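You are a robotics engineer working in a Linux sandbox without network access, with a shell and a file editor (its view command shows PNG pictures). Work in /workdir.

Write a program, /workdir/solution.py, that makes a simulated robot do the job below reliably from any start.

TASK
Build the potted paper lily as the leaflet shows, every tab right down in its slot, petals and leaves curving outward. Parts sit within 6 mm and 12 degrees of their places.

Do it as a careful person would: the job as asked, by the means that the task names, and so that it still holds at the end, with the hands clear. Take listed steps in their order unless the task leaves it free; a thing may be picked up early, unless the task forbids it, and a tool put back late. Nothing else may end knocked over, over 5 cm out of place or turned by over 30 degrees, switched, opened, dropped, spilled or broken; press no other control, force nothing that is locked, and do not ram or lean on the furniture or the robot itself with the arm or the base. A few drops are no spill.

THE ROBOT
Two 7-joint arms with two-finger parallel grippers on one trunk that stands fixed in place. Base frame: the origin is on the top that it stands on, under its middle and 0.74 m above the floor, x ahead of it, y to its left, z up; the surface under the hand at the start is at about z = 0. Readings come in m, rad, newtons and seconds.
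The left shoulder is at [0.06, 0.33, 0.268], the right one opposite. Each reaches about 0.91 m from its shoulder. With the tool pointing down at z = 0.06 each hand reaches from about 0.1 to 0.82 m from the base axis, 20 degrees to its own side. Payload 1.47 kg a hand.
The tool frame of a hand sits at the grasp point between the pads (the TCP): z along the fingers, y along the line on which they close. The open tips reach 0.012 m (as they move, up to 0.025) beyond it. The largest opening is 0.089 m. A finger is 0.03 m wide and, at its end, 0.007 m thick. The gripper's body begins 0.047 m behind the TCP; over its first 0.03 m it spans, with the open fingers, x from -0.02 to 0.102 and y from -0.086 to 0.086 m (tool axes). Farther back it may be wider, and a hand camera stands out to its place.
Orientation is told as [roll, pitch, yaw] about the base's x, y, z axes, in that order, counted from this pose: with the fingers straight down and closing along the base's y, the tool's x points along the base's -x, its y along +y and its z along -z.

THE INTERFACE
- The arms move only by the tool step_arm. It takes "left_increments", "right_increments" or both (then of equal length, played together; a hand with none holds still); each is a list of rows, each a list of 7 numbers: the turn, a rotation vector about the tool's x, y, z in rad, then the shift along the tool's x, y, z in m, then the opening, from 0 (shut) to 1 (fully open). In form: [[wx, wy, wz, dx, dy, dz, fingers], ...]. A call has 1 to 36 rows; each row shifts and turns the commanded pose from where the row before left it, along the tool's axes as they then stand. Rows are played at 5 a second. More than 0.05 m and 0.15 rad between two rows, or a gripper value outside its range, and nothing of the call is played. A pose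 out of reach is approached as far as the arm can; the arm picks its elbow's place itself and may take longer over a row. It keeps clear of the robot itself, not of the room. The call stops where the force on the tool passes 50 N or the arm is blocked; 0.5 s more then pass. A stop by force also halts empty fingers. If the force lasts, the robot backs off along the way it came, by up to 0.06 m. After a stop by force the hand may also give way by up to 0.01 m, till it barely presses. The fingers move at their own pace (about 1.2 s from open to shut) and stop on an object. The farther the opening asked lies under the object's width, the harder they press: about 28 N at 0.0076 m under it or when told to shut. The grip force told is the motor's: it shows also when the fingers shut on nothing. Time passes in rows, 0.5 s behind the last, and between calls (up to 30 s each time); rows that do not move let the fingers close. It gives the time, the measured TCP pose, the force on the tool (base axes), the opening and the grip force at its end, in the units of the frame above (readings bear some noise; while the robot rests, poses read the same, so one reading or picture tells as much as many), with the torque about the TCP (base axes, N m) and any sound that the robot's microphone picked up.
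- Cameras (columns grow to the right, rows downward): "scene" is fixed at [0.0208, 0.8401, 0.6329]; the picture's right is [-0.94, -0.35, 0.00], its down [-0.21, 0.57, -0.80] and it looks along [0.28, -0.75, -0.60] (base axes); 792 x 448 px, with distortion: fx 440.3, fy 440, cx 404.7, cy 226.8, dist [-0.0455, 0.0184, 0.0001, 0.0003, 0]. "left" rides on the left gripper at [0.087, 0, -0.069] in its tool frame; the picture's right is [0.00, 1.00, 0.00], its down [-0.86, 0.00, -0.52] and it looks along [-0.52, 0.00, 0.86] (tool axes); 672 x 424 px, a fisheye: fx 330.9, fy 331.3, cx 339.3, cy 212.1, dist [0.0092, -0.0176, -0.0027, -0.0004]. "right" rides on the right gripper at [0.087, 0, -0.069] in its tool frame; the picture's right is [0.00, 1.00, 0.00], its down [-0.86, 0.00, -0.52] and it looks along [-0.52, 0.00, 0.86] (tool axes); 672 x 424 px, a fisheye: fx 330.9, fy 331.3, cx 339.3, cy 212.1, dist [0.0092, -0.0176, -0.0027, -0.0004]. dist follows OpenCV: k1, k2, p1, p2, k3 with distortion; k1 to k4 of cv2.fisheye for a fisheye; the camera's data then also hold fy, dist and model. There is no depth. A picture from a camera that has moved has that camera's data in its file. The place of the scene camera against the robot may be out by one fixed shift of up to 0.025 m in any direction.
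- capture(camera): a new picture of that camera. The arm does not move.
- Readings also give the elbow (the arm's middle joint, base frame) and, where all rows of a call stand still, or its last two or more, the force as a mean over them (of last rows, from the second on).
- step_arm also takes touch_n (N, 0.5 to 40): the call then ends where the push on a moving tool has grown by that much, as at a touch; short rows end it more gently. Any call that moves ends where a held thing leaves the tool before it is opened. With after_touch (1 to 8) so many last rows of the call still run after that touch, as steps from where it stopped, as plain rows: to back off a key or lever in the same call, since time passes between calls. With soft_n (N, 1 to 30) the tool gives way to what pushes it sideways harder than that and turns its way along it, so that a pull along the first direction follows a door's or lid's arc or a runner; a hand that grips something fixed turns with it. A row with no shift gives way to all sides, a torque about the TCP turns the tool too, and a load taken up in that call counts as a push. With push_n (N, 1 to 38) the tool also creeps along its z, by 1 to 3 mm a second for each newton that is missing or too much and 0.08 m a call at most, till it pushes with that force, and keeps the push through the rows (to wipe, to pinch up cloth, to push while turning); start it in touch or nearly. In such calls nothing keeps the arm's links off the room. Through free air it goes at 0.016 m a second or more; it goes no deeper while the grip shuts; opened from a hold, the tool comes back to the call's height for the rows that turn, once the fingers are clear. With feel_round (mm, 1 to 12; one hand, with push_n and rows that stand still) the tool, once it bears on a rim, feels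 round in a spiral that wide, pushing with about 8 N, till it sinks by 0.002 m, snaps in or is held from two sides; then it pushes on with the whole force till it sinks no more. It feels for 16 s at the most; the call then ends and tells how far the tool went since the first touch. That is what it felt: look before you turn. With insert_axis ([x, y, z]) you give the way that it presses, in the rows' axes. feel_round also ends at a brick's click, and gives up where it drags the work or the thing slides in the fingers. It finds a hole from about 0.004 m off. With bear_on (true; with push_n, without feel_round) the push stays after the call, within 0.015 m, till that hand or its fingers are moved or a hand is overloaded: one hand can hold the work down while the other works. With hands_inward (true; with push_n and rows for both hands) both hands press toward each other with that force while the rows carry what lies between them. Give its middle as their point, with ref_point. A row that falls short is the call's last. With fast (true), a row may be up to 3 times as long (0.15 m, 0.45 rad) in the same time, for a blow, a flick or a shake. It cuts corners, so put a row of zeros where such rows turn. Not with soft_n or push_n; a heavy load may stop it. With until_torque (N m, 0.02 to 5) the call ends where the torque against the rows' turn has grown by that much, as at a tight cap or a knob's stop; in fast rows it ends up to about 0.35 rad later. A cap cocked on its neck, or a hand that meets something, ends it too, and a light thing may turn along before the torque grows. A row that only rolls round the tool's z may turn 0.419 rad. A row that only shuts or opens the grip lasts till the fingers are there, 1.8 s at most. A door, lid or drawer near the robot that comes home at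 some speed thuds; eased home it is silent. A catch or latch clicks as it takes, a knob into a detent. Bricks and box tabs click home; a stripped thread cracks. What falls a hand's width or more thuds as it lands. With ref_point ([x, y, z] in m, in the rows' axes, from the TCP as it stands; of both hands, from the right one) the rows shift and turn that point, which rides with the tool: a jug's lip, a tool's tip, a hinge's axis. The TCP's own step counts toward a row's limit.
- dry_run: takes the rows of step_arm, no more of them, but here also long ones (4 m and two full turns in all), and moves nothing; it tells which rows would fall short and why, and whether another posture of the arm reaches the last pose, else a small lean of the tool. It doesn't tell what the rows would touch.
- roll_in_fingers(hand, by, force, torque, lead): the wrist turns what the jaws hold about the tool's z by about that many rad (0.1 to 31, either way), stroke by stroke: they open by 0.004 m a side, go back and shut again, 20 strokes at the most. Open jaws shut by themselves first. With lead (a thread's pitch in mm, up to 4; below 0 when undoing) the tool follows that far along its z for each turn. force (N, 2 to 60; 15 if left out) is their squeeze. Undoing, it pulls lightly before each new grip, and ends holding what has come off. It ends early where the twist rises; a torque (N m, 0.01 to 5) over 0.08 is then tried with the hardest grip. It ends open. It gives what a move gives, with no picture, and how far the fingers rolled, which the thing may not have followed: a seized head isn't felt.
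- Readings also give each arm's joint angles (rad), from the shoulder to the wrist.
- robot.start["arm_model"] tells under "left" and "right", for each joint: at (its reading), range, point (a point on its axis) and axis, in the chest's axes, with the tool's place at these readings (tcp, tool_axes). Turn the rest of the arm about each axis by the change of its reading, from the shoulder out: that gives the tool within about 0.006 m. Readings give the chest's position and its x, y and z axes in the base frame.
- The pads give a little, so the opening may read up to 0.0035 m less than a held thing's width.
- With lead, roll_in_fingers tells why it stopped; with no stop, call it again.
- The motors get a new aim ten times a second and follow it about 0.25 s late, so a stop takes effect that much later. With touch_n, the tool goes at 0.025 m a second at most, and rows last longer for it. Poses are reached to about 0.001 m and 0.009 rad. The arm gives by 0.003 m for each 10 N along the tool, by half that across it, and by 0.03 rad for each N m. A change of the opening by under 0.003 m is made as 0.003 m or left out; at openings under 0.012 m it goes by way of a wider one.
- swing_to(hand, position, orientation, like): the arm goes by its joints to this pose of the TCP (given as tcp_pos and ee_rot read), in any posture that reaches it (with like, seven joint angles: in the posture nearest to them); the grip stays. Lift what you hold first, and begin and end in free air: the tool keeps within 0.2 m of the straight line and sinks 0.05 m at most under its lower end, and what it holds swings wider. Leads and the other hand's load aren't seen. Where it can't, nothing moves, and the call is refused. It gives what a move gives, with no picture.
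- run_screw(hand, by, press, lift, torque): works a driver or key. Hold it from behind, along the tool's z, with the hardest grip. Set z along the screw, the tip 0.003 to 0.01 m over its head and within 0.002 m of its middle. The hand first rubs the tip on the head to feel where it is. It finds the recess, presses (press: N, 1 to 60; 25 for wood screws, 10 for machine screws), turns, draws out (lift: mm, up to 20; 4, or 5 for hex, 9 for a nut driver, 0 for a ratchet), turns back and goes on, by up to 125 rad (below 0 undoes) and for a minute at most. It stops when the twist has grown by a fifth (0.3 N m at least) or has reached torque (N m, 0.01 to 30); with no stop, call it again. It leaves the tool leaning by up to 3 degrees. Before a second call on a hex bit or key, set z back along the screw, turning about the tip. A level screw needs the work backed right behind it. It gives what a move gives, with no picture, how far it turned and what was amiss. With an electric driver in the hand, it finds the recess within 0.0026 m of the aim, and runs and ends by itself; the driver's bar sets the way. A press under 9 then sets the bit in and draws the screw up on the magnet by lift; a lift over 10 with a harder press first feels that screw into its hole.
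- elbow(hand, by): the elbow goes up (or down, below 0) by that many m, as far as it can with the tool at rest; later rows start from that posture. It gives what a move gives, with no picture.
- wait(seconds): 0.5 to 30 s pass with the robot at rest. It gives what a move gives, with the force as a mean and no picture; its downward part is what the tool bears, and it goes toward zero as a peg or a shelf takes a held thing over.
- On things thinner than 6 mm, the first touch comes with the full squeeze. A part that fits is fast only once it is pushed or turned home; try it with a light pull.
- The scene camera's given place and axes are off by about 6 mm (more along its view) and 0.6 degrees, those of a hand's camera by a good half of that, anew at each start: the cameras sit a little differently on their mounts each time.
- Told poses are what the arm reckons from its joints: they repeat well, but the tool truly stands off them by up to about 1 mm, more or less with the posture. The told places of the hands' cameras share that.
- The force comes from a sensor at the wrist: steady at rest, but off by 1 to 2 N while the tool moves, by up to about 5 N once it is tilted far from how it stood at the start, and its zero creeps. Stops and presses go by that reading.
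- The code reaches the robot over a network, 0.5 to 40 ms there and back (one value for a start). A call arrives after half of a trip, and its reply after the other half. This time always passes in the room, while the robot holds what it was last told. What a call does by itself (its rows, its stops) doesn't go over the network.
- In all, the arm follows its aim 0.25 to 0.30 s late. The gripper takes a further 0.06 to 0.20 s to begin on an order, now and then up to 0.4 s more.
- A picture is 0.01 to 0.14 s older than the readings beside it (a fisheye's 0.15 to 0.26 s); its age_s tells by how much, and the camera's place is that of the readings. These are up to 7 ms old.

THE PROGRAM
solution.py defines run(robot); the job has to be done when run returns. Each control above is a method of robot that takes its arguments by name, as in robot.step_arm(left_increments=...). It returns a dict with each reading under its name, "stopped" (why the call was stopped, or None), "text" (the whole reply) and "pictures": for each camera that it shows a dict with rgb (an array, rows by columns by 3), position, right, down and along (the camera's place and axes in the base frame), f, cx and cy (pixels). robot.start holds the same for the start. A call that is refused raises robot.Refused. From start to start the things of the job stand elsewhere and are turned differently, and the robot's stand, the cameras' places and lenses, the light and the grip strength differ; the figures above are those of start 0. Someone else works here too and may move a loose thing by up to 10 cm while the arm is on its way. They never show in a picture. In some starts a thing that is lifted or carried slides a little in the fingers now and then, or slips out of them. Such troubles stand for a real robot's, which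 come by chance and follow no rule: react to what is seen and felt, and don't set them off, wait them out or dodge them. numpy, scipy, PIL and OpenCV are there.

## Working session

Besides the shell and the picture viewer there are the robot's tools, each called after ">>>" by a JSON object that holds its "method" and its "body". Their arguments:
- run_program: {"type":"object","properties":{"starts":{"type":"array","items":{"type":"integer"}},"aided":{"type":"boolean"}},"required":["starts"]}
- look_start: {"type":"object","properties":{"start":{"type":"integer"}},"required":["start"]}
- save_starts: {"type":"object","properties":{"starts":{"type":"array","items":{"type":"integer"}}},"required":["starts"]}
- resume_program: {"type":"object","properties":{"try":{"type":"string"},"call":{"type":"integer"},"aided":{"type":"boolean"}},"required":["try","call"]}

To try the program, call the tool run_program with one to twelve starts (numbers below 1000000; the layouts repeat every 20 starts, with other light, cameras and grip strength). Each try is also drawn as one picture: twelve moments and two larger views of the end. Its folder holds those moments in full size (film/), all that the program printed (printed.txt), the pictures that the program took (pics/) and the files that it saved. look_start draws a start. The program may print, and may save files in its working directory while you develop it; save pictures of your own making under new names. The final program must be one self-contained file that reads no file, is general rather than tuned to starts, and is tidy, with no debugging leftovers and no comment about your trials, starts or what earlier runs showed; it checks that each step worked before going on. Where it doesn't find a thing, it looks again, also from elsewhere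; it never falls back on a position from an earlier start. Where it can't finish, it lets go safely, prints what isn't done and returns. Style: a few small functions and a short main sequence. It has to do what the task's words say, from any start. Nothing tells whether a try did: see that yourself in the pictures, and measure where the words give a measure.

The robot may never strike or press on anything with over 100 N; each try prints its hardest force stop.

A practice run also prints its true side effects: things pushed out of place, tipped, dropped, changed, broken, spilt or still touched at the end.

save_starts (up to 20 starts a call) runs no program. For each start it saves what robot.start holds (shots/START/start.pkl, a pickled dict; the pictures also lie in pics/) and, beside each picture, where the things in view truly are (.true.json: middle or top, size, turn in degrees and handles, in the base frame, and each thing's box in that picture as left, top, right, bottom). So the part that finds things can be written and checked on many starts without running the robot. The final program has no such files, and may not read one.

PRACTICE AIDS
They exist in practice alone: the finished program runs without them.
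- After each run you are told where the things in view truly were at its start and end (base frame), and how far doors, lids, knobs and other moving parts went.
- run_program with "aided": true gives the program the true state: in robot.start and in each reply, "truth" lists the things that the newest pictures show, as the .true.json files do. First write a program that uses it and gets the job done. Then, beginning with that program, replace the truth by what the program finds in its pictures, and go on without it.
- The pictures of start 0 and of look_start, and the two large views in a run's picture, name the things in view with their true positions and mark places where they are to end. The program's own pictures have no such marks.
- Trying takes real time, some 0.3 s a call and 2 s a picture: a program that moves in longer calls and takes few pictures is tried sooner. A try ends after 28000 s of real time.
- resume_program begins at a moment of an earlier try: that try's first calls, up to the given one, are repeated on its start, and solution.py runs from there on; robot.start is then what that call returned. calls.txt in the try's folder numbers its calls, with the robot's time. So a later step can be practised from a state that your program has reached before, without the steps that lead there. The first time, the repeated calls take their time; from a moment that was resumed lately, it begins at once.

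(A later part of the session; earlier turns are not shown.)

```bash
cd /workdir; cat src/00_head.py src/10_shapes.py src/30_arm.py
```

```text
"""Builds the potted paper lily of the leaflet: leaf spray, stamen bunch, then twice three petals.

Parts are found by fitting their outlines in the hand cameras' pictures. Poses are 4 x 4 matrices
in the base frame. A part's own frame has its origin at the shoulder above its tab, z up the stem
and x toward the side to which it curves.
"""
import contextlib
import functools
import itertools
from dataclasses import dataclass, field

import cv2
import numpy as np
from scipy.interpolate import CubicSpline
from scipy.optimize import least_squares, linear_sum_assignment
from scipy.spatial import cKDTree
from scipy.spatial.distance import cdist
from scipy.spatial.transform import Rotation

MM = 0.001
HANDS = ("left", "right")
OTHER = {"left": "right", "right": "left"}
inv = np.linalg.inv
rng = np.random.default_rng(0)


class Setback(Exception):
    """A step did not work, and may be tried anew."""


class Refusal(Setback):
    """The robot did not make a move, or not as it was asked to."""


# ---------------------------------------------------------------- poses

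def pose(place=(0, 0, 0), axes=np.eye(3)):
    result = np.eye(4)
    result[:3, :3], result[:3, 3] = axes, place
    return result


def shift(x=0.0, y=0.0, z=0.0):
    return pose((x, y, z))


def turn(axis, degrees):
    return pose(axes=Rotation.from_euler(axis, degrees, degrees=True).as_matrix())


def twist(six):
    """The pose, or poses, given by a shift and a rotation vector."""
    six = np.asarray(six, float)
    result = np.tile(np.eye(4), six.shape[:-1] + (1, 1))
    result[..., :3, :3], result[..., :3, 3] = Rotation.from_rotvec(six[..., 3:]).as_matrix(), six[..., :3]
    return result


def untwist(frame):
    return np.r_[frame[:3, 3], Rotation.from_matrix(frame[:3, :3]).as_rotvec()]


def apply(frame, points):
    return np.asarray(points) @ frame[:3, :3].T + frame[:3, 3]


def unit(vector):
    return np.asarray(vector) / np.linalg.norm(vector, axis=-1, keepdims=True)


def ramp(value, zero, one):
    return np.clip((value - zero) / (one - zero), 0, 1)


def gap(a, b):
    """The distance and the angle in degrees between two poses."""
    six = untwist(inv(a) @ b)
    return np.linalg.norm(six[:3]), np.degrees(np.linalg.norm(six[3:]))


def heading(frame):
    return np.degrees(np.arctan2(frame[1, 0], frame[0, 0]))


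DOWN = turn("y", 180)
CAMERA = shift(0.087, 0, -0.069) @ turn("y", -31.1) @ turn("z", 90)


# ---------------------------------------------------------------- the kit

ORANGE, GREEN, PALE, WOOD, MAT = range(5)


def loft(rings, colour):
    """A closed mesh (vertices, faces, the vertices' colours) over rings of points."""
    rings = np.array(rings, float)
    size = rings.shape[1]
    ends = rings[[0, -1]].mean(1, keepdims=True).repeat(size, 1)
    vertices = np.concatenate([ends[:1], rings, ends[1:]]).reshape(-1, 3)
    a = np.arange(len(vertices) - size)
    b = a - a % size + (a + 1) % size
    return vertices, np.vstack([np.c_[a, b, b + size], np.c_[a, b + size, a + size]]), np.full(len(vertices), colour)


def block(thickness, width, bottom, top):
    corners = np.array([(1, 1), (-1, 1), (-1, -1), (1, -1)]) * (thickness / 2, width / 2)
    return loft([np.c_[corners, np.full(4, z)] * MM for z in np.linspace(bottom, top, 4)], GREEN)


def rod(heights, radii, colour, frame=np.eye(4), sides=12):
    around = np.arange(sides) * 2 * np.pi / sides
    return loft([apply(frame, np.c_[r * np.cos(around), r * np.sin(around), np.full(sides, z)] * MM)
                 for z, r in zip(heights, radii)], colour)


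def blade(length, slopes, widths, cup, colour, frame):
    """A paper blade that arches toward +x; its slopes and half widths are given at even steps."""
    along = np.linspace(0, 1, 28)
    slope, half = (CubicSpline(np.linspace(0, 1, len(v)), v)(along)[:, None] for v in (np.radians(slopes), widths))
    steps = (slope[1:] + slope[:-1]) / 2
    x, z = (np.vstack([[0], np.cumsum(f(steps), 0)]) * length / len(steps) for f in (np.sin, np.cos))
    across = np.array([-1, -0.5, 0, 0.5, 1, 1, 0.5, 0, -0.5, -1])
    rise = cup * half * across ** 2 + np.repeat([0.2, -0.2], 5)
    rings = np.stack([x - rise * np.cos(slope), half * across, z + rise * np.sin(slope)], -1)
    return loft(apply(frame, rings * MM), colour)


class Shape:
    """A mesh, and points spread evenly over it."""

    def __init__(self, meshes):
        offsets = np.cumsum([0] + [len(mesh[0]) for mesh in meshes])
        self.vertices = np.vstack([mesh[0] for mesh in meshes])
        self.faces = np.vstack([mesh[1] + offset for mesh, offset in zip(meshes, offsets)])
        self.colours = np.concatenate([mesh[2] for mesh in meshes])
        a, b, c = self.vertices[self.faces].swapaxes(0, 1)
        normals = np.cross(b - a, c - a)
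        areas = np.cumsum(np.linalg.norm(normals, axis=1))
        picked = np.searchsorted(areas, (np.arange(160) + 0.5) / 160 * areas[-1])
        self.dots, self.normals = ((a + b + c) / 3)[picked], unit(normals[picked])
        self.dot_colours = self.colours[self.faces[picked, 0]]
        self.middle = self.dots.mean(0)
        cloud = np.vstack([self.vertices, (a + b + c) / 3])
        self.cloud = cloud[np.unique(np.round(cloud / (2.5 * MM)), axis=0, return_index=True)[1]]
        self.tree = cKDTree(self.cloud)


@dataclass(eq=False)
class Grip:
    """A way to hold a part: the tool's pose in the part's frame, and the jaws' openings before and in the hold."""
    frame: np.ndarray
    wide: float
    held: float
    asked: float
    cost: float


def grip(point, axes, depth, wide, held, asked, cost):
    """A grip at a point of the part, with the finger tips reaching so deep beyond it."""
    return Grip(shift(*np.multiply(point, MM)) @ axes @ shift(z=depth * MM - finger_tip(held * MM)),
                wide * MM, held * MM, asked * MM, cost)


def stem_grips(height):
    """Grips on the faces of a flat stem, from its end or from either side; the camera is best on the tab's side."""
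    ways = itertools.product(range(-105, 106, 15), (90, -90), (0, -12, 12), (4, 1), (18, 13))
    return [grip((0, 0, height - 0.04 * abs(slant)), turn("z", tip) @ turn("x", slant) @ turn("z", roll), depth,
                 wide, 5, 0, abs(tip) / 30 + (4 - depth) / 4 + (18 - wide) / 20 + 0.5 * (slant * roll > 0))
            for slant, roll, tip, depth, wide in ways]


def stem_edge_grips():
    """Grips on the edges of the leaf spray's stem, from behind it, from its end or from under the leaves."""
    ways = itertools.product(range(-45, 166, 15), (180, 0), (3, 8), (4, 2))
    return [grip((0, 0, height), turn("y", slant) @ shift(9 * MM * ramp(slant, 105, 165)) @ turn("z", roll), depth,
                 24, 13.3, 5, 1.5 + (4 - depth) / 4)
            for slant, roll, height, depth in ways]


def blade_grips(x, z, slope):
    """Grips on the faces of a blade, over either edge."""
    ways = itertools.product((-120, -105, -90, -75, -60, 60, 75, 90, 105, 120), (90, -90), (0, -12, 12), (8, 2))
    return [grip((x, 0, z), turn("y", slope) @ turn("z", tip) @ turn("x", slant) @ turn("z", roll), depth, 26, 5, 0,
                 2 + abs(tip) / 30 + (8 - depth) / 8 + abs(abs(slant) - 90) / 60)
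            for slant, roll, tip, depth in ways]


@dataclass(eq=False)
class Kind:
    """A kind of part. Final grips allow setting it in its seat; the others serve only to move it.

    Held at hover, a pose in the frame of its seat, it lets the hand's camera see the hole.
    A force over rub (N) on its way down means that its tab has met the hole's rim.
    """
    name: str
    shape: Shape
    colour: int
    turns: list
    hover: np.ndarray
    rub: float
    final: list
    others: list

    def passing(self):
        """The grips that leave room for the other hand's final grip."""
        taker = np.vstack([carried(self.final[0].frame @ shift(z=z), hand_spheres(self.final[0].wide)) for z in (-0.03, 0)])
        return [grip for grip in self.others if len(self.turns) == 1
                and sphere_gap(carried(grip.frame, hand_spheres(grip.wide)), taker) > 0.012]


def finger_tip(width):
    """How far the finger tips reach beyond the TCP at this opening."""
    return np.sqrt(0.055 ** 2 - (width / 2 - 0.009) ** 2) - 0.030


def leaf(length, slopes, side):
    return blade(length, slopes, (4.7, 7.2, 8.45, 8.3, 7, 3.95, 0.6), 0.29, GREEN,
                 shift(0.6 * MM, 0, 15 * MM) @ turn("z", side))


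def filament(angle):
    frame = turn("z", angle) @ shift(3.3 * MM, 0, 38.4 * MM) @ turn("y", 14.7)
    return [rod((0, 28.2), (1.2, 1), PALE, frame, 5), rod((28.2, 40.8), (2.35, 2.35), ORANGE, frame, 6)]


def stamen_grips(height, leans, held):
    """Grips across the stamen from all round; rolled by 180 degrees, the camera is on the anthers' side."""
    ways = itertools.product(leans, (180, 0), range(0, 360, 15), (5, 2), (11, 5))
    return [grip((0, 0, height), turn("z", side) @ turn("y", 90 + lean) @ turn("z", roll), depth, held + spare, held,
                 held - 13, abs(lean - leans[0]) / 40 + (180 - roll) / 120 + (5 - depth) / 3 + (11 - spare) / 12)
            for lean, roll, side, depth, spare in ways]


TAB, COLLAR = 14 * MM, 8 * MM
PETAL = Kind("petal", Shape([block(3.6, 9.8, -13.8, 0), block(5, 12, 0, 7.8),
                             blade(109.2, (3.8, 31.1, 56.7, 85.8, 153.2),
                                   (6.4, 8.3, 11.6, 14.5, 17.1, 17.3, 15.1, 9.1, 0.5), 0.24, ORANGE,
                                   shift(0.8 * MM, 0, 7.8 * MM))]), ORANGE, [0],
             shift(0.035, 0, 0.025) @ turn("y", 6), 0.8,
             [grip((38, 0, 61), turn("y", 180 + lean), 12, 47, 35, 30, abs(lean) / 20) for lean in (0, 10)],
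             stem_grips(2) + blade_grips(5, 29, 26) + blade_grips(24, 53, 55) + blade_grips(46, 63, 78))
SPRAY = Kind("leaf spray", Shape([block(3.6, 9.8, -14, 0), block(5, 13.3, 0, 16),
                                  leaf(94, (38.9, 58.6, 81.6, 109.1, 117.2), 0),
                                  *(leaf(81.4, (36, 55.9, 81.5, 111.7, 122.4), side) for side in (30.2, -30.2))]),
             GREEN, [0], shift(0.015, 0, 0.035) @ turn("y", 6), 0.55,
             [grip((54, 0, 25), DOWN, 9, 85, 70, 63, 0)], stem_grips(3) + stem_edge_grips())
STAMEN = Kind("stamen bunch", Shape([rod((-14.5, -13.8, -12, 0, 0, 7, 19, 34, 47.5, 49.5, 78),
                                         (0.6, 2.1, 2.95, 2.95, 6, 6.75, 6.85, 6.4, 6.4, 2, 1.5), PALE),
                                     *(mesh for angle in range(0, 360, 60) for mesh in filament(angle))]),
              PALE, range(0, 360, 15), shift(z=0.032), 1.3, stamen_grips(28, (15, 0, 30), 13),
              stamen_grips(4, (0, -20, 20), 13) + stamen_grips(70, (0, -20, 20), 30))


@dataclass(eq=False)
class Seat:
    """A part's place, in the frame of the pot: z up from the table, x toward the slot in the soil."""
    name: str
    kind: Kind
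    frame: np.ndarray


HEAD_HEIGHT = 0.121
SEATS = [Seat("leaf spray", SPRAY, shift(0.0375, 0, 0.065)), Seat("stamen bunch", STAMEN, shift(z=HEAD_HEIGHT)),
         *(Seat(f"petal at {angle} degrees", PETAL, turn("z", angle) @ shift(0.0185, 0, HEAD_HEIGHT))
           for angle in (0, 120, 240, 60, 180, 300))]
# ---------------------------------------------------------------- the robot's body

def beads(a, b, count, radius):
    return np.c_[np.linspace(a, b, count), np.full(count, radius)]


@functools.cache
def hand_spheres(width):
    """Spheres (x, y, z, radius) that cover a gripper and its camera, in the tool frame."""
    y, z = width / 2, finger_tip(width)
    finger = [beads((-0.0115, y + 0.0035, z - back), (0.0115, y + 0.0035, z - back), 5, 0.0036)
              for back in (0.0035, 0.009, 0.015)]
    finger += [beads((-0.015, y + side, z), (0.015, y + side, z), 3, 0) for side in (0, 0.007)]
    finger += [beads((-0.010, y + 0.006, z - back), (0.010, y + 0.006, z - back), 3, 0.006)
               for back in (0.023, 0.033)]
    finger += [beads((x, y + 0.011, z - 0.046), (x, y + 0.030, z - 0.063), 3, 0.009) for x in (-0.008, 0.008)]
    finger += [beads((0, y + 0.032, z - 0.065), (0, 0.04, -0.091), 4, 0.013)]
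    finger = np.vstack(finger)
    body = [beads((0, -0.034, -0.068), (0, 0.034, -0.068), 5, 0.023),
            beads((0, -0.022, -0.092), (0, 0.022, -0.092), 3, 0.032),
            beads((0, 0, -0.12), (0, 0, -0.18), 3, 0.046),
            beads((-0.032, 0, -0.09), (-0.035, 0, -0.115), 2, 0.023),
            beads((0.04, 0, -0.115), (0.075, 0, -0.093), 3, 0.013),
            beads((0.092, 0, -0.078), (0.092, 0, -0.078), 1, 0.022)]
    return np.vstack([finger, finger * [1, -1, 1, 1]] + body)


def carried(frames, spheres):
    """The points or spheres as each of these frames carries them."""
    centres = spheres[:, :3] @ frames[..., :3, :3].swapaxes(-1, -2) + frames[..., None, :3, 3]
    return np.concatenate([centres, np.broadcast_to(spheres, centres.shape[:-1] + spheres.shape[1:])[..., 3:]], -1)


def sphere_gap(many, others):
    """For each set of spheres, its least distance to the others."""
    flat = many.reshape(-1, 4)
    gaps = (cdist(flat[:, :3], others[:, :3]) - others[:, 3]).min(1) - flat[:, 3]
    return gaps.reshape(many.shape[:-1]).min(-1)


POLE = np.vstack([beads((0, 0, 0.02), (0, 0, 0.07), 2, 0.05), beads((0.03, 0, 0.1), (-0.1, 0, 0.1), 5, 0.04),
                  beads((-0.03, 0, 0.12), (-0.17, 0, 0.75), 16, 0.045), [(-0.15, 0, 0.85, 0.09)]])


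class Chain:
    """The kinematics of one arm; postures come in arrays of shape (n, 7)."""

    def __init__(self, start, hand):
        model = start["arm_model"][hand]
        chest = pose(start["chest position"], np.array(start["chest axes"]).T)
        self.zero = np.array(model["at"])
        self.low, self.high = np.array(model["range"]).T
        self.points = apply(chest, model["point"])
        self.axes = unit(np.array(model["axis"]) @ chest[:3, :3].T)
        tool_axes = Rotation.from_matrix(np.array(model["tool_axes"]).T).as_matrix()
        self.tool = chest @ pose(model["tcp"], tool_axes)
        p, a = self.points, self.axes
        self.column = np.vstack([[*p[0, :2], 0, 0.068], beads(p[0] * [1, 1, 0.12], p[0] * [1, 1, 0.75], 8, 0.053)])
        bend = p[4] - a[4] * ((p[4] - p[3]) @ a[4] - 0.04)
        upper = [beads(p[1] - 0.05 * a[1], p[1] + 0.05 * a[1], 3, 0.056), beads(p[1], p[2], 6, 0.058)[1:]]
        fore = [beads(p[3] - 0.05 * a[3], p[3] + 0.05 * a[3], 3, 0.052), beads(bend, p[4], 6, 0.054)[:-1]]
        wrist = [beads(p[5] - 0.045 * a[5], p[5] + 0.045 * a[5], 3, 0.046),
                 beads(*apply(self.tool, [(0, 0, -0.21), (0, 0, -0.26)]), 2, 0.044)]
        self.links = {1: np.vstack(upper), 3: np.vstack(fore), 5: np.vstack(wrist)}

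    def motions(self, q):
        """How each link has moved from where the model tells it."""
        spins = Rotation.from_rotvec(((q - self.zero)[..., None] * self.axes).reshape(-1, 3)).as_matrix()
        steps = np.tile(np.eye(4), (len(q), 7, 1, 1))
        steps[..., :3, :3] = spins.reshape(-1, 7, 3, 3)
        steps[..., :3, 3] = self.points - (steps[..., :3, :3] @ self.points[..., None])[..., 0]
        for joint in range(1, 7):
            steps[:, joint] = steps[:, joint - 1] @ steps[:, joint]
        return steps

    def tool_pose(self, q):
        return self.motions(np.atleast_2d(q))[:, 6] @ self.tool

    def spheres(self, q):
        motions = self.motions(q)
        return np.concatenate([carried(motions[:, joint], spheres) for joint, spheres in self.links.items()], 1)

    def strain(self, q):
        """How awkward postures are (a leaning elbow, a flipped wrist, joints near their ends), and the slope of that."""
        over = q - np.clip(q, self.low + 2 * SPARE, self.high - 2 * SPARE)
        weights = np.array([0.15, 0.15, 0.5, 0, 0.05, 0, 0])
        folded = 5 * np.maximum(q[..., 3] - 2.5, 0) ** 2 + 3 * ramp(q[..., 5], 0.5, 0.1)
        return (weights * q ** 2 + 12 * over ** 2).sum(-1) + folded, weights * q + 12 * over

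    def solve(self, targets, q, relax=0.25, rounds=45):
        """Postures, sought from q on, that put the tool at the targets, and which of them do."""
        q = np.array(q, float)
        for count in range(rounds):
            motions = self.motions(q)
            tool = motions[:, 6] @ self.tool
            miss = np.c_[targets[:, :3, 3] - tool[:, :3, 3],
                         0.3 * Rotation.from_matrix(targets[:, :3, :3] @ tool[:, :3, :3].swapaxes(1, 2)).as_rotvec()]
            axes = (motions[..., :3, :3] @ self.axes[..., None])[..., 0]
            points = (motions[..., :3, :3] @ self.points[..., None])[..., 0] + motions[..., :3, 3]
            slopes = np.concatenate([np.cross(axes, tool[:, None, :3, 3] - points), 0.3 * axes], 2)
            ease = -np.clip(relax * self.strain(q)[1], -0.2, 0.2) * (count < rounds - 6)
            wanted = miss - np.einsum("nji,nj->ni", slopes, ease)
            damping = (0.05 * (miss ** 2).sum(1) + 1e-5)[:, None, None] * np.eye(6)
            step = ease + (slopes @ np.linalg.solve(slopes.swapaxes(1, 2) @ slopes + damping, wanted[..., None]))[..., 0]
            q += step / np.maximum(1, np.abs(step).max(1, keepdims=True) / 0.6)
            q = (q + np.pi) % (2 * np.pi) - np.pi
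        return q, np.linalg.norm(miss, axis=1) < 0.3 * MM
```

```bash
cd /workdir; cat src/40_motion.py src/50_survey.py
```

```text
# ---------------------------------------------------------------- moving among things

def box(centre, half):
    return shift(*centre), np.array(half)


BOARD = [box((0.045, 0, 0), (0.15, 0.37, 0.008)),
         *(box((-0.055, y, 0), (0.015, 0.095, 0.024)) for y in (0.23, -0.23)),
         *(box((0.095, y, 0), (0.02, 0.02, 0.024)) for y in (0.17, -0.15))]
OUT_OF_BOUNDS = [(shift(0.222, -0.02) @ turn("y", 24) @ shift(0.15, 0, 0.145), np.array([0.15, 0.3, 0.15])),
                 box((0.92, 0, 0), (0.5, 2, 2)), box((0, -1.22, 0), (2, 0.5, 2))]
POT = Shape([rod((9, 56, 56, 71), (42, 53, 56, 56), ORANGE, sides=24), rod((71, 95, 104, 121), (8, 8, 26, 26), GREEN)])


@dataclass(eq=False)
class Part:
    kind: Kind
    frame: np.ndarray
    seat: Seat = None
    lost: bool = False
    snags: list = field(default_factory=list)

    @property
    def middle(self):
        return apply(self.frame, self.kind.shape.middle)


class Room:
    """What is known of the table: the board, the pot, the parts, and the space to stay out of.

    While the parts are not known, all that is lower than the floor is taken to be in the way.
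    """

    def __init__(self):
        self.site = self.board = self.pot = None
        self.parts = []
        self.floor = 0.1

    def distance(self, points, ignore=None):
        """How far points are from everything but one part."""
        flat = x, y, z = np.vstack([*points.reshape(-1, 3).T])
        if self.board is None:
            return np.min([z - 0.16, np.maximum(z - 0.27, 0.52 - x), 0.68 - x, 0.55 + y], 0).reshape(points.shape[:-1])
        boxes = [(inv(base @ frame), half) for base, things in ((self.board, BOARD), (self.site, OUT_OF_BOUNDS))
                 for frame, half in things]
        beyond = [np.abs(into[:3, :3] @ flat + into[:3, 3:]) - half[:, None] for into, half in boxes]
        radial = np.hypot(x - self.pot[0, 3], y - self.pot[1, 3])
        beyond += [np.array([radial - radius, np.abs(z - height) - half])
                   for radius, height, half in ((0.056, 0, 0.071), (0.009, 0.09, 0.02), (0.026, 0.108, 0.013))]
        gaps = np.min([z, *(np.linalg.norm(np.maximum(b, 0), axis=0) + np.minimum(b.max(0), 0) for b in beyond)], 0)
        for part in self.parts:
            near = np.linalg.norm(flat - part.middle[:, None], axis=0) < np.minimum(gaps, 0.09) + 0.065
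            if part is not ignore and near.any():
                gaps[near] = np.minimum(gaps[near], part.kind.shape.tree.query(apply(inv(part.frame), flat.T[near]))[0])
        return gaps.reshape(points.shape[:-1])

    def clearance(self, spheres, ignore=None):
        gaps = np.minimum(self.distance(spheres[..., :3], ignore), spheres[..., 2] - self.floor)
        return (gaps - spheres[..., 3]).min(-1)


REACH = np.array([0.5, 0.5, 0.35, 0.4, 0.25, 0.3, 0.12])
SPARE = np.array([0.3, 0.2, 0.3, 0.1, 0.3, 0.2, 0.3])
ELBOW_BACK, ARM_BERTH = -0.125, 0.028


@dataclass
class Plan:
    """The posture from which an arm follows one of the lines offered to it."""
    cost: float
    index: int
    posture: np.ndarray
    line: np.ndarray


class Arm:
    """One arm with its gripper, its camera and the part that it holds."""

    def __init__(self, robot, readings, room, hand):
        self.robot, self.readings, self.room, self.hand = robot, readings, room, hand
        self.chain = Chain(robot.start, hand)
        self.side = 1 if hand == "left" else -1
        self.aim, self.opening, self.rest = self.tool, self.width, self.posture
        self.mount, self.refused = np.eye(4), np.zeros((0, 7))
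        self.other = self.load = self.hold = self.grip = None

    def read(self, name):
        return np.array(self.readings[f"{self.hand}_{name}"])

    @property
    def width(self):
        return float(self.read("width"))

    @property
    def posture(self):
        return self.read("joint angles")

    @property
    def tool(self):
        return pose(self.read("tcp_pos"), Rotation.from_euler("xyz", self.read("ee_rot")).as_matrix()) @ DOWN

    def call(self, control, **arguments):
        try:
            reply = getattr(self.robot, control)(**arguments)
        except self.robot.Refused as refusal:
            raise Refusal(f"{control} was refused: {refusal}") from refusal
        self.readings.update(reply)
        if self.load:
            self.load.frame = self.tool @ self.hold
        if reply.get("stopped"):
            self.aim = self.tool
            raise Setback(f"the {self.hand} arm {reply['stopped']}")
        if "short by" in reply.get("text", ""):
            self.aim = self.tool
            raise Refusal(f"the {self.hand} arm fell short")
        return reply

    def hand_shape(self, width=None, kind=None, hold=None):
        """Spheres over the hand and over a part in it, in the tool frame; by default as they are now."""
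        if width is None:
            width = max(self.opening, self.width)
            kind, hold = self.load and self.load.kind, self.hold
        cloud = apply(hold, kind.shape.cloud[::5]) if kind else np.zeros((0, 3))
        return np.vstack([hand_spheres(width), np.c_[cloud, np.full(len(cloud), MM)]])

    def body(self, posture, hand=None):
        posture = posture[None]
        hand = carried(self.chain.tool_pose(posture), self.hand_shape() if hand is None else hand)
        return np.vstack([self.chain.column, self.chain.spheres(posture)[0], hand[0]])

    def clearance(self, postures, hand, beside, ignore=None):
        """The least gaps in each posture: to the room, and to the robot's body with the spheres beside it."""
        beside = beside + (beside[:, 3:] > 0.05) * (0, 0, 0, ARM_BERTH)
        links, hand = self.chain.spheres(postures), carried(self.chain.tool_pose(postures), hand)
        outer = np.concatenate([links[:, 8:], hand], 1)
        folds = [np.linalg.norm(a[:, :, None, :3] - b[:, None, :, :3], axis=-1) - a[:, :, None, 3] - b[:, None, :, 3]
                 for a, b in ((outer[:, 8:], links[:, :8]), (hand[:, -1:], links[:, 8:16]))]
        to_room = np.minimum(self.room.clearance(hand, ignore), self.room.clearance(links) - 0.012)
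        to_body = np.min([sphere_gap(outer, np.vstack([POLE, beside, self.chain.column])),
                          sphere_gap(links[:, :8], np.vstack([POLE, beside])), links[:, 9, 0] - ELBOW_BACK,
                          *(fold.min((1, 2)) for fold in folds)], 0)
        return np.c_[to_room, to_body]

    def seeds(self, targets, count):
        """Postures from which to seek each target: the present one and others at random."""
        way = targets[:, :2, 3] - 0.2 * targets[:, :2, 2] - self.chain.points[0, :2]
        seeds = rng.normal((0, -0.2, 0, 1.8, 0, 1.1, 0), (0.3, 0.3, 0.4, 0.4, 1.2, 0.4, 1.7), (len(targets), count, 7))
        seeds[:, 1::4, 3:6] += (0.9, np.pi, -1.6)
        seeds[..., 0] -= np.arctan2(way[:, 1], way[:, 0])[:, None]
        seeds[:, 0] = self.posture
        return seeds.reshape(-1, 7)

    def plan(self, lines, hand=None, costs=0.0, ignore=None, beside=None, margin=MM):
        """The best way to follow one of these lines of tool poses, or None. Hands may differ from line to line."""
        lines = np.array(lines).reshape(len(lines), -1, 4, 4)
        hand = self.hand_shape() if hand is None else np.array(hand)
        hands = np.broadcast_to(hand, (len(lines), *hand.shape[-2:]))
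        beside = self.other.body(self.other.rest, hand_spheres(0.06)) if beside is None else beside
        spheres = np.array([carried(*pair) for pair in zip(lines, hands)])
        gaps = self.room.clearance(spheres, ignore)
        costs = costs + 0.003 / np.maximum(gaps.min(1), 1e-4)
        fit = np.flatnonzero((gaps.min(1) > margin) & (gaps[:, 0] > 5 * MM))
        fit = fit[np.argsort(costs[fit])]
        best = None
        for batch in np.array_split(fit, range(40, len(fit), 40))[:6] if len(fit) else []:
            if best and best.cost < costs[batch[0]] + 2.5:
                break
            count = max(8, 60 // len(batch))
            chosen = np.repeat(batch, count)
            q, good = self.chain.solve(lines[chosen, 0], self.seeds(lines[batch, 0], count))
            track = [q]
            for step in range(1, lines.shape[1]):
                q, reached = self.chain.solve(lines[chosen, step], q, 0, 6)
                good &= reached & (np.abs(q - track[-1]).max(1) < 0.5)
                track.append(q)
            track = np.stack(track, 1)
            good &= (np.minimum(track - self.chain.low, self.chain.high - track) > SPARE).all((1, 2))
            total = costs[chosen] + self.chain.strain(track)[0].max(1) + 0.03 * ((track[:, 0] - self.posture) ** 2).sum(1)
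            total += 8 * (cdist(track[:, 0], self.refused) < 0.5).sum(1)
            for k in np.flatnonzero(good)[np.argsort(total[good])][:60]:
                if best and best.cost < total[k]:
                    break
                gaps = self.clearance(track[k], hands[chosen[k]], beside, ignore).min(0)
                cost = total[k] + 8 * ramp(gaps[1], 0.03, 0)
                if (gaps > (margin, 3 * MM)).all() and (best is None or cost < best.cost):
                    best = Plan(cost, chosen[k], track[k, 0], lines[chosen[k]])
        return best

    def stray(self, posture):
        """A posture near this one, likely with the tool higher up, or one on the way to the arm's rest."""
        if rng.random() < 0.35:
            posture = posture + rng.random() * (self.rest - posture) + rng.normal(0, 0.3, 7)
        else:
            tool, size = self.chain.tool_pose(posture), rng.uniform(0.01, 0.1)
            target = shift(*rng.normal((0, 0, size), 0.7 * size)) @ tool @ shift(z=-0.4 * size)
            posture = self.chain.solve(target, posture[None], 0, 4)[0][0]
        return np.clip(posture, self.chain.low + 0.08, self.chain.high - 0.08)

    def route(self, goal, detour):
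        """Postures by way of which the arm gets to the goal in straight moves of its joints."""
        hand, beside = self.hand_shape(), self.other.body(self.other.posture)
        ends = np.array([self.posture, goal])
        at_ends = self.clearance(ends, hand, beside, self.load)

        def advance(a, b):
            """The last free posture on the way from a to b, or None. Near the ends, smaller gaps will do."""
            postures = np.linspace(a, b, int(np.linalg.norm((a - b) * REACH) / 0.012) + 3)[1:]
            wanted = (at_ends - 0.3 * np.abs(at_ends) - MM + 1.5 * margin * cdist(postures, ends)[..., None]).min(1)
            free = (self.clearance(postures, hand, beside, self.load) > np.minimum(wanted, (margin, 1.6 * margin))).all(1)
            return b if free.all() else postures[free.argmin() // 2] if free[:2].all() else None

        def grow(tree, target):
            """Extends the nearest path of a tree toward the target, and gives the new path or None."""
            path = min(tree, key=lambda path: np.linalg.norm((path[-1] - target) * REACH))
            reached = advance(path[-1], target)
            tree += [] if reached is None else [path + [reached]]
            return None if reached is None else tree[-1]

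        for margin in (0.025, 0.014, 0.007):
            if not detour and advance(ends[0], goal) is goal:
                return [goal]
            trees = [[[end]] for end in ends]
            for count in range(150):
                tree, opposite = trees[count % 2], trees[1 - count % 2]
                first = grow(tree, self.stray(tree[rng.integers(len(tree))][-1]))
                second = first and grow(opposite, first[-1])
                if second and second[-1] is first[-1]:
                    path = (first + second[-2::-1])[::-1 if count % 2 else 1]
                    way = [0]
                    while way[-1] < len(path) - 1:
                        way.append(next(k for k in range(len(path) - 1 - (len(way) == 1), way[-1], -1)
                                        if k == way[-1] + 1 or advance(path[way[-1]], path[k]) is path[k]))
                    return [path[k] for k in way[1:]]
        raise Setback(f"the {self.hand} arm finds no free way")

    def swing(self, goal, target=None):
        """Goes to a posture through free air, in hops so short that the robot takes the way that was checked."""
        for detour in range(4):
            with contextlib.suppress(Refusal):
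                for via in self.route(goal, detour):
                    count = int(np.abs((via - self.posture) * (1, 1, 1, 1, 0.7, 0.7, 0.35)).max() / 0.9) + 1
                    for posture in np.linspace(self.posture, via, count + 1)[1:]:
                        self.hop(posture, target if np.allclose(posture, goal) else None)
                return
        self.refused = np.vstack([self.refused, goal])
        raise Setback(f"the {self.hand} arm is refused every way")

    def hop(self, posture, target=None, halvings=2):
        """One straight move of the joints. If the robot refuses it, it is made in halves, and at last in rows."""
        target = self.chain.tool_pose(posture)[0] if target is None else target
        angles = Rotation.from_matrix((target @ inv(DOWN))[:3, :3]).as_euler("xyz")
        try:
            self.call("swing_to", hand=self.hand, position=target[:3, 3].tolist(), orientation=angles.tolist(),
                      like=posture.tolist())
        except Refusal:
            if halvings:
                self.hop((self.posture + posture) / 2, None, halvings - 1)
                self.hop(posture, target, halvings - 1)
            else:
                self.slide(target, touch_n=10)
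        self.aim = target
        if np.abs(posture - self.posture).max() > 0.5 or gap(self.tool, target)[0] > 0.01:
            self.aim = self.tool
            raise Refusal(f"the {self.hand} arm went astray")

    def go(self, plan):
        if plan is None:
            raise Setback(f"the {self.hand} arm cannot get there")
        self.swing(plan.posture, plan.line[0])

    def slide(self, target, pace=0.012, still=0, **guard):
        """Moves the tool in a straight line, by this much a row."""
        shifted, turned = target[:3, 3] - self.aim[:3, 3], untwist(inv(self.aim) @ target)[3:]
        count = int(np.clip(max(np.linalg.norm(shifted) / pace, np.linalg.norm(turned) / 0.08) + 1, 1, 32))
        axes = (self.aim @ twist(np.outer(np.arange(count) / count, np.r_[0, 0, 0, turned])))[:, :3, :3]
        rows = [[*turned / count, *shifted @ a / count] for a in axes] + [[0] * 6] * still
        self.aim = target
        self.play(rows, **guard)

    def play(self, rows, **guard):
        rows = [[*map(float, row), float(min(1, self.opening / 0.089))] for row in rows]
        self.call("step_arm", **{f"{self.hand}_increments": rows}, **guard)

    def jaws(self, width):
        self.opening = width
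        self.play([[0] * 6])

    def park(self):
        if np.abs(self.posture - self.rest).max() > 0.1:
            self.swing(self.rest)

    def snap(self):
        """A picture, with the robot's own body marked as hiding what lies behind it."""
        self.call("wait", seconds=0.5)
        view = View(self.call("capture", camera=self.hand)["pictures"][self.hand], self.mount)
        own = carried(self.tool, hand_spheres(self.width))[:-7]
        view.hide_spheres(np.vstack([own, self.chain.column, POLE[:10],
                                     self.other.body(self.other.posture, hand_spheres(self.other.width))]))
        return view

    def stereo(self):
        """A picture from here, and another from a little aside if there is room for that."""
        views, here = [self.snap()], self.aim
        targets = here @ np.array([shift(0, 0.03, -0.012), shift(0, -0.03, -0.012), shift(-0.02, 0, -0.025), shift(z=-0.03)])
        postures, reached = self.chain.solve(targets, np.tile(self.posture, (len(targets), 1)), 0, 8)
        gaps = self.clearance(postures, self.hand_shape(), self.other.body(self.other.posture)).min(1)
        for target in targets[reached & (gaps > 0.012) & (np.abs(postures - self.posture).max(1) < 0.25)][:1]:
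            with contextlib.suppress(Refusal):
                self.slide(target)
            views.append(self.snap())
            self.slide(here)
        return views


def sight(target, azimuth, elevation, distance, roll=0):
    """The tool pose from which the hand's camera looks at a point, the fingers above it if it is not rolled."""
    eye = shift(*target) @ turn("z", azimuth) @ turn("y", -elevation) @ shift(distance)
    return eye @ turn("y", -90) @ turn("z", roll - 90) @ inv(CAMERA)
# ---------------------------------------------------------------- finding things

def look(arm, targets, azimuths, elevations, distance, rolls=(0, 60, -60, 120, -120, 180), beside=None):
    """A picture from the handiest of these viewpoints."""
    poses = [sight(*way, distance, roll) for *way, roll in itertools.product(targets, azimuths, elevations, rolls)]
    arm.go(arm.plan(poses, beside=beside, margin=0.015))
    return arm.snap()


def take_turn(arm):
    arm.other.park()
    return arm


def first_sight(arms):
    """The pot's pose but for sixths of a turn, and the view that showed it."""
    for x, y in ((0.28, 0.2), (0.33, 0.12), (0.25, 0.32), (0.3, 0.03)):
        for arm in arms:
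            with contextlib.suppress(Setback):
                view = look(arm, [(x, arm.side * y, 0)], [180], [90], 0.46, (0, 180), arm.other.body(arm.other.posture))
                head = spot_head(view, np.array([0.3, arm.side * y]), (0.22, 0.45))
                if head is not None:
                    return head, view
    raise Setback("the pot is not to be seen")


def fit_board(views, guess):
    """The board's pose, by its wooden racks and the rim of its mat."""
    square = np.stack(np.meshgrid(np.linspace(-1, 1, 5), np.linspace(-1, 1, 21), 1), -1).reshape(-1, 3)
    wood = np.vstack([apply(frame, square * half * (0.9, 0.95, 1)) for frame, half in BOARD[1:]])
    rim, (frame, half) = square[np.abs(square[:, :2]).max(1) == 1], BOARD[0]
    tests = [(wood, WOOD, 1), *((apply(frame, rim * (half + (out, out, 0))), MAT, -np.sign(out)) for out in (-0.006, 0.006))]
    for size in (0.05, 0.02, 0.006, 0.002):
        frames = guess @ twist(np.vstack([np.zeros(6), rng.normal(0, size, (400, 6)) * (1, 1, 0, 0, 0, 2)]))
        scores = 0
        for view, (points, colour, sign) in itertools.product(views, tests):
            pixels = view.project(carried(frames, points))
            scores += sign * (sample(cv2.GaussianBlur(view.maps[colour], (0, 0), 1 + 150 * size), pixels)
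                              * view.within(pixels)).mean(1)
        guess = frames[scores.argmax()]
    return guess


def calibrate(arm, views, pot):
    """Finds how the camera sits on its mount from views of the holes in the head; gives the pot's pose."""
    sightings = []
    for view in views:
        head = spot_head(view, pot[:2, 3], (0.04, 0.04))
        if head is not None:
            head = head @ turn("z", 60 * round(heading(inv(head) @ pot) / 60))
            holes = [(seat, spot_hole(view, head @ seat.frame, seat.kind is STAMEN, 2.5 * MM)) for seat in SEATS[1:]]
            sightings += [(view, seat.frame[:3, 3], view.project(hole)) for seat, hole in holes if hole is not None]
    if len({id(view) for view, _, _ in sightings}) < 3:
        raise Setback("the head of the pot is not seen well enough")

    def misses(x):
        for view in views:
            view.frame = view.told @ twist(x[:6])
        placed = pot @ twist([x[6], x[7], x[8], 0, 0, x[9]])
        return np.concatenate([view.project(apply(placed, point)) - pixel for view, point, pixel in sightings]
                              + [x / (0.004, 0.004, 0.004, 0.006, 0.006, 0.006, 1, 1, 0.0005, 10)])

    x = least_squares(misses, np.zeros(10), x_scale=MM).x
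    misses(x)
    arm.mount = twist(x[:6])
    return pot @ twist([x[6], x[7], 0, 0, 0, x[9]])


def face_soil_slot(pot, views):
    """The pot's pose, turned by that sixth which points its x at the slot in the soil."""
    turns = [pot @ turn("z", angle) for angle in range(0, 360, 60)]
    votes = [sum(spot_hole(view, frame @ SEATS[0].frame, False, 2.5 * MM) is not None for view in views) for frame in turns]
    if max(votes) == 0:
        raise Setback("the slot in the soil is not to be seen")
    return turns[np.argmax(votes)]


def overview(arm, room, x=0.0):
    """Pictures from high over this arm's half of the table."""
    views = []
    for offsets in ((0.42, 0.36, 0.3), (0.14, 0.18, 0.22)):
        for offset in offsets:
            with contextlib.suppress(Setback):
                target = (0.24 + x, room.board[1, 3] + arm.side * offset, 0)
                views.append(look(arm, [target], [180], [90], 0.42, (0, 180, 30, -30, 150, -150)))
                break
    return views


def find_rest(arm):
    """A posture in which the arm is as far out of the other's way as the room allows."""
    places = list(itertools.product((0.62, 0.54, 0.46, 0.38), range(90, 271, 45)))
    poses = [shift(0.24, arm.side * y, 0.38) @ turn("z", angle) @ DOWN for y, angle in places]
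    plan = arm.plan(poses, costs=-20 * np.array(places)[:, 0], beside=arm.other.chain.column, margin=0.03)
    return plan.posture if plan else arm.rest


def get_bearings(arms, room):
    """Finds the pot and the board, calibrates both cameras on the pot, and gives the views taken."""
    room.pot, view = first_sight(arms)
    room.site = room.board = fit_board([view], shift(*room.pot[:3, 3]))
    for arm in arms:
        arm.rest = find_rest(arm)
    views, pots = [], []
    for arm in arms:
        own, head = overview(take_turn(arm), room), room.pot[:3, 3] + (0, 0, HEAD_HEIGHT)
        for azimuth, distance in ((0, 0.15), (90, 0.2), (180, 0.15), (270, 0.2)):
            with contextlib.suppress(Setback):
                own.append(look(arm, [head], np.add(azimuth, (-25, 0, 25)), (55, 65), distance, (0, 20, -20)))
        pots.append(calibrate(arm, own, room.pot))
        views += own
    room.pot = face_soil_slot(pots[0] @ twist(untwist(inv(pots[0]) @ pots[1]) / 2), views)
    room.site = room.board = fit_board(views, room.board)
    return views


def follow_board(room, views):
    """If the board has been moved, takes the pot and the parts in it to have gone along."""
    board = fit_board(views, room.board)
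    if np.greater(gap(board, room.board), (0.01, 2)).any():
        moved = board @ inv(room.board)
        room.board, room.pot = board, moved @ room.pot
        for part in room.parts:
            part.frame = moved @ part.frame if part.seat else part.frame


def hide_known(room, views, ignore=None):
    for view in views:
        view.hide_shape(POT, room.pot)
        for part in room.parts:
            if part is not ignore:
                view.hide_shape(part.kind.shape, part.frame)


def merit(shares):
    """How well a shape fits the best two views; others may show it hidden by things not yet known."""
    return np.sort(shares)[-2:].mean() if len(shares) else 0


def best_fit(trials, least):
    """The pose from the first of these fits that is good, else from the best one; None if that is poor, too."""
    fits = []
    for trial in trials:
        frame, shares = trial()
        fits.append((merit(shares), frame))
        if merit(shares) > 0.88:
            break
    score, frame = max(fits, key=lambda fit: fit[0])
    return frame if score > least else None


def refit(room, part, views, buried=-1.0):
    """Sets a part's pose by pictures that should show it about where it is thought to be."""
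    hide_known(room, views, part)
    search = functools.partial(recognise, part.kind.shape, views, part.middle, part.frame, buried)
    frame = best_fit([functools.partial(refine, part.kind.shape, part.frame, views, buried), search, search], 0.52)
    part.lost = frame is None
    if part.lost:
        raise Setback(f"the {part.kind.name} is not where it should be")
    part.frame = frame


def nearest_views(views, place):
    return sorted((view for view in views if view.shows(place)), key=lambda view: np.linalg.norm(view.eye - place))[:4]


def identify(room, kind, views, place):
    """The part that two or more views show near a place, resting on something; or None."""
    views = nearest_views(views, place)
    frame = best_fit([functools.partial(recognise, kind.shape, views, place)] * 3, 0.64) if len(views) > 1 else None
    if frame is None:
        return None
    gaps = room.distance(apply(frame, kind.shape.cloud))
    return Part(kind, frame) if gaps.min() < 0.012 and gaps[kind.shape.cloud[:, 2] > 0].min() > -0.01 else None


def still_there(part, views):
    """Tells if a part is where it was last seen, as far as these views show."""
    views = nearest_views(views, part.middle)
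    frame, shares = refine(part.kind.shape, part.frame, views)
    fits = merit(shares) > 0.7 and np.less(gap(frame, part.frame), (6 * MM, 8)).all()
    return not part.lost and (fits or len(views) < 2)


def find_parts(room, views):
    """Adds the parts that these views show and that are not yet known; gives places that deserve a closer look."""
    hide_known(room, views)
    grid = apply(room.site, np.mgrid[-0.37:0.22:0.008, -0.7:0.68:0.008, 0.006:0.2:0.008].reshape(3, -1).T)
    grid = grid[(grid[:, 2] < 0.1) | (np.linalg.norm(grid[:, :2] - room.pot[:2, 3], axis=1) < 0.11)]
    unclear = []
    for kind in (STAMEN, SPRAY, PETAL):
        failed = [np.full(3, np.inf)]
        while len(failed) < 8 and sum(part.kind is kind for part in room.parts) < sum(s.kind is kind for s in SEATS):
            place = next((p for p in clusters(views, kind.colour, grid) if cdist([p], failed).min() > 0.02), None)
            if place is None:
                unclear += failed[1:]
                break
            part = identify(room, kind, views, place)
            if part is None:
                failed.append(place)
                continue
            room.parts.append(part)
            for view in views:
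                view.hide_shape(kind.shape, part.frame)
        else:
            unclear += failed[1:] * (len(failed) == 8)
    return unclear


def survey(arms, room, views=()):
    """Looks anew for the parts that are not in the pot, from ever more places while some are missing."""
    room.floor = 0.1
    views = list(views) or [view for arm in arms for view in overview(take_turn(arm), room, rng.uniform(-0.05, 0.05))]
    follow_board(room, views)
    room.parts = [part for part in room.parts if part.seat or still_there(part, views)]
    unclear = find_parts(room, views)
    for x in (-0.1, 0.1):
        if len(room.parts) == len(SEATS):
            break
        for arm in arms:
            views += overview(take_turn(arm), room, x)
            for place in [place for place in unclear if place[1] * arm.side > 0][:3]:
                with contextlib.suppress(Setback):
                    views.append(look(arm, [place], range(0, 360, 60), (60, 75), 0.27))
        unclear = find_parts(room, views)
    room.floor = 0
```

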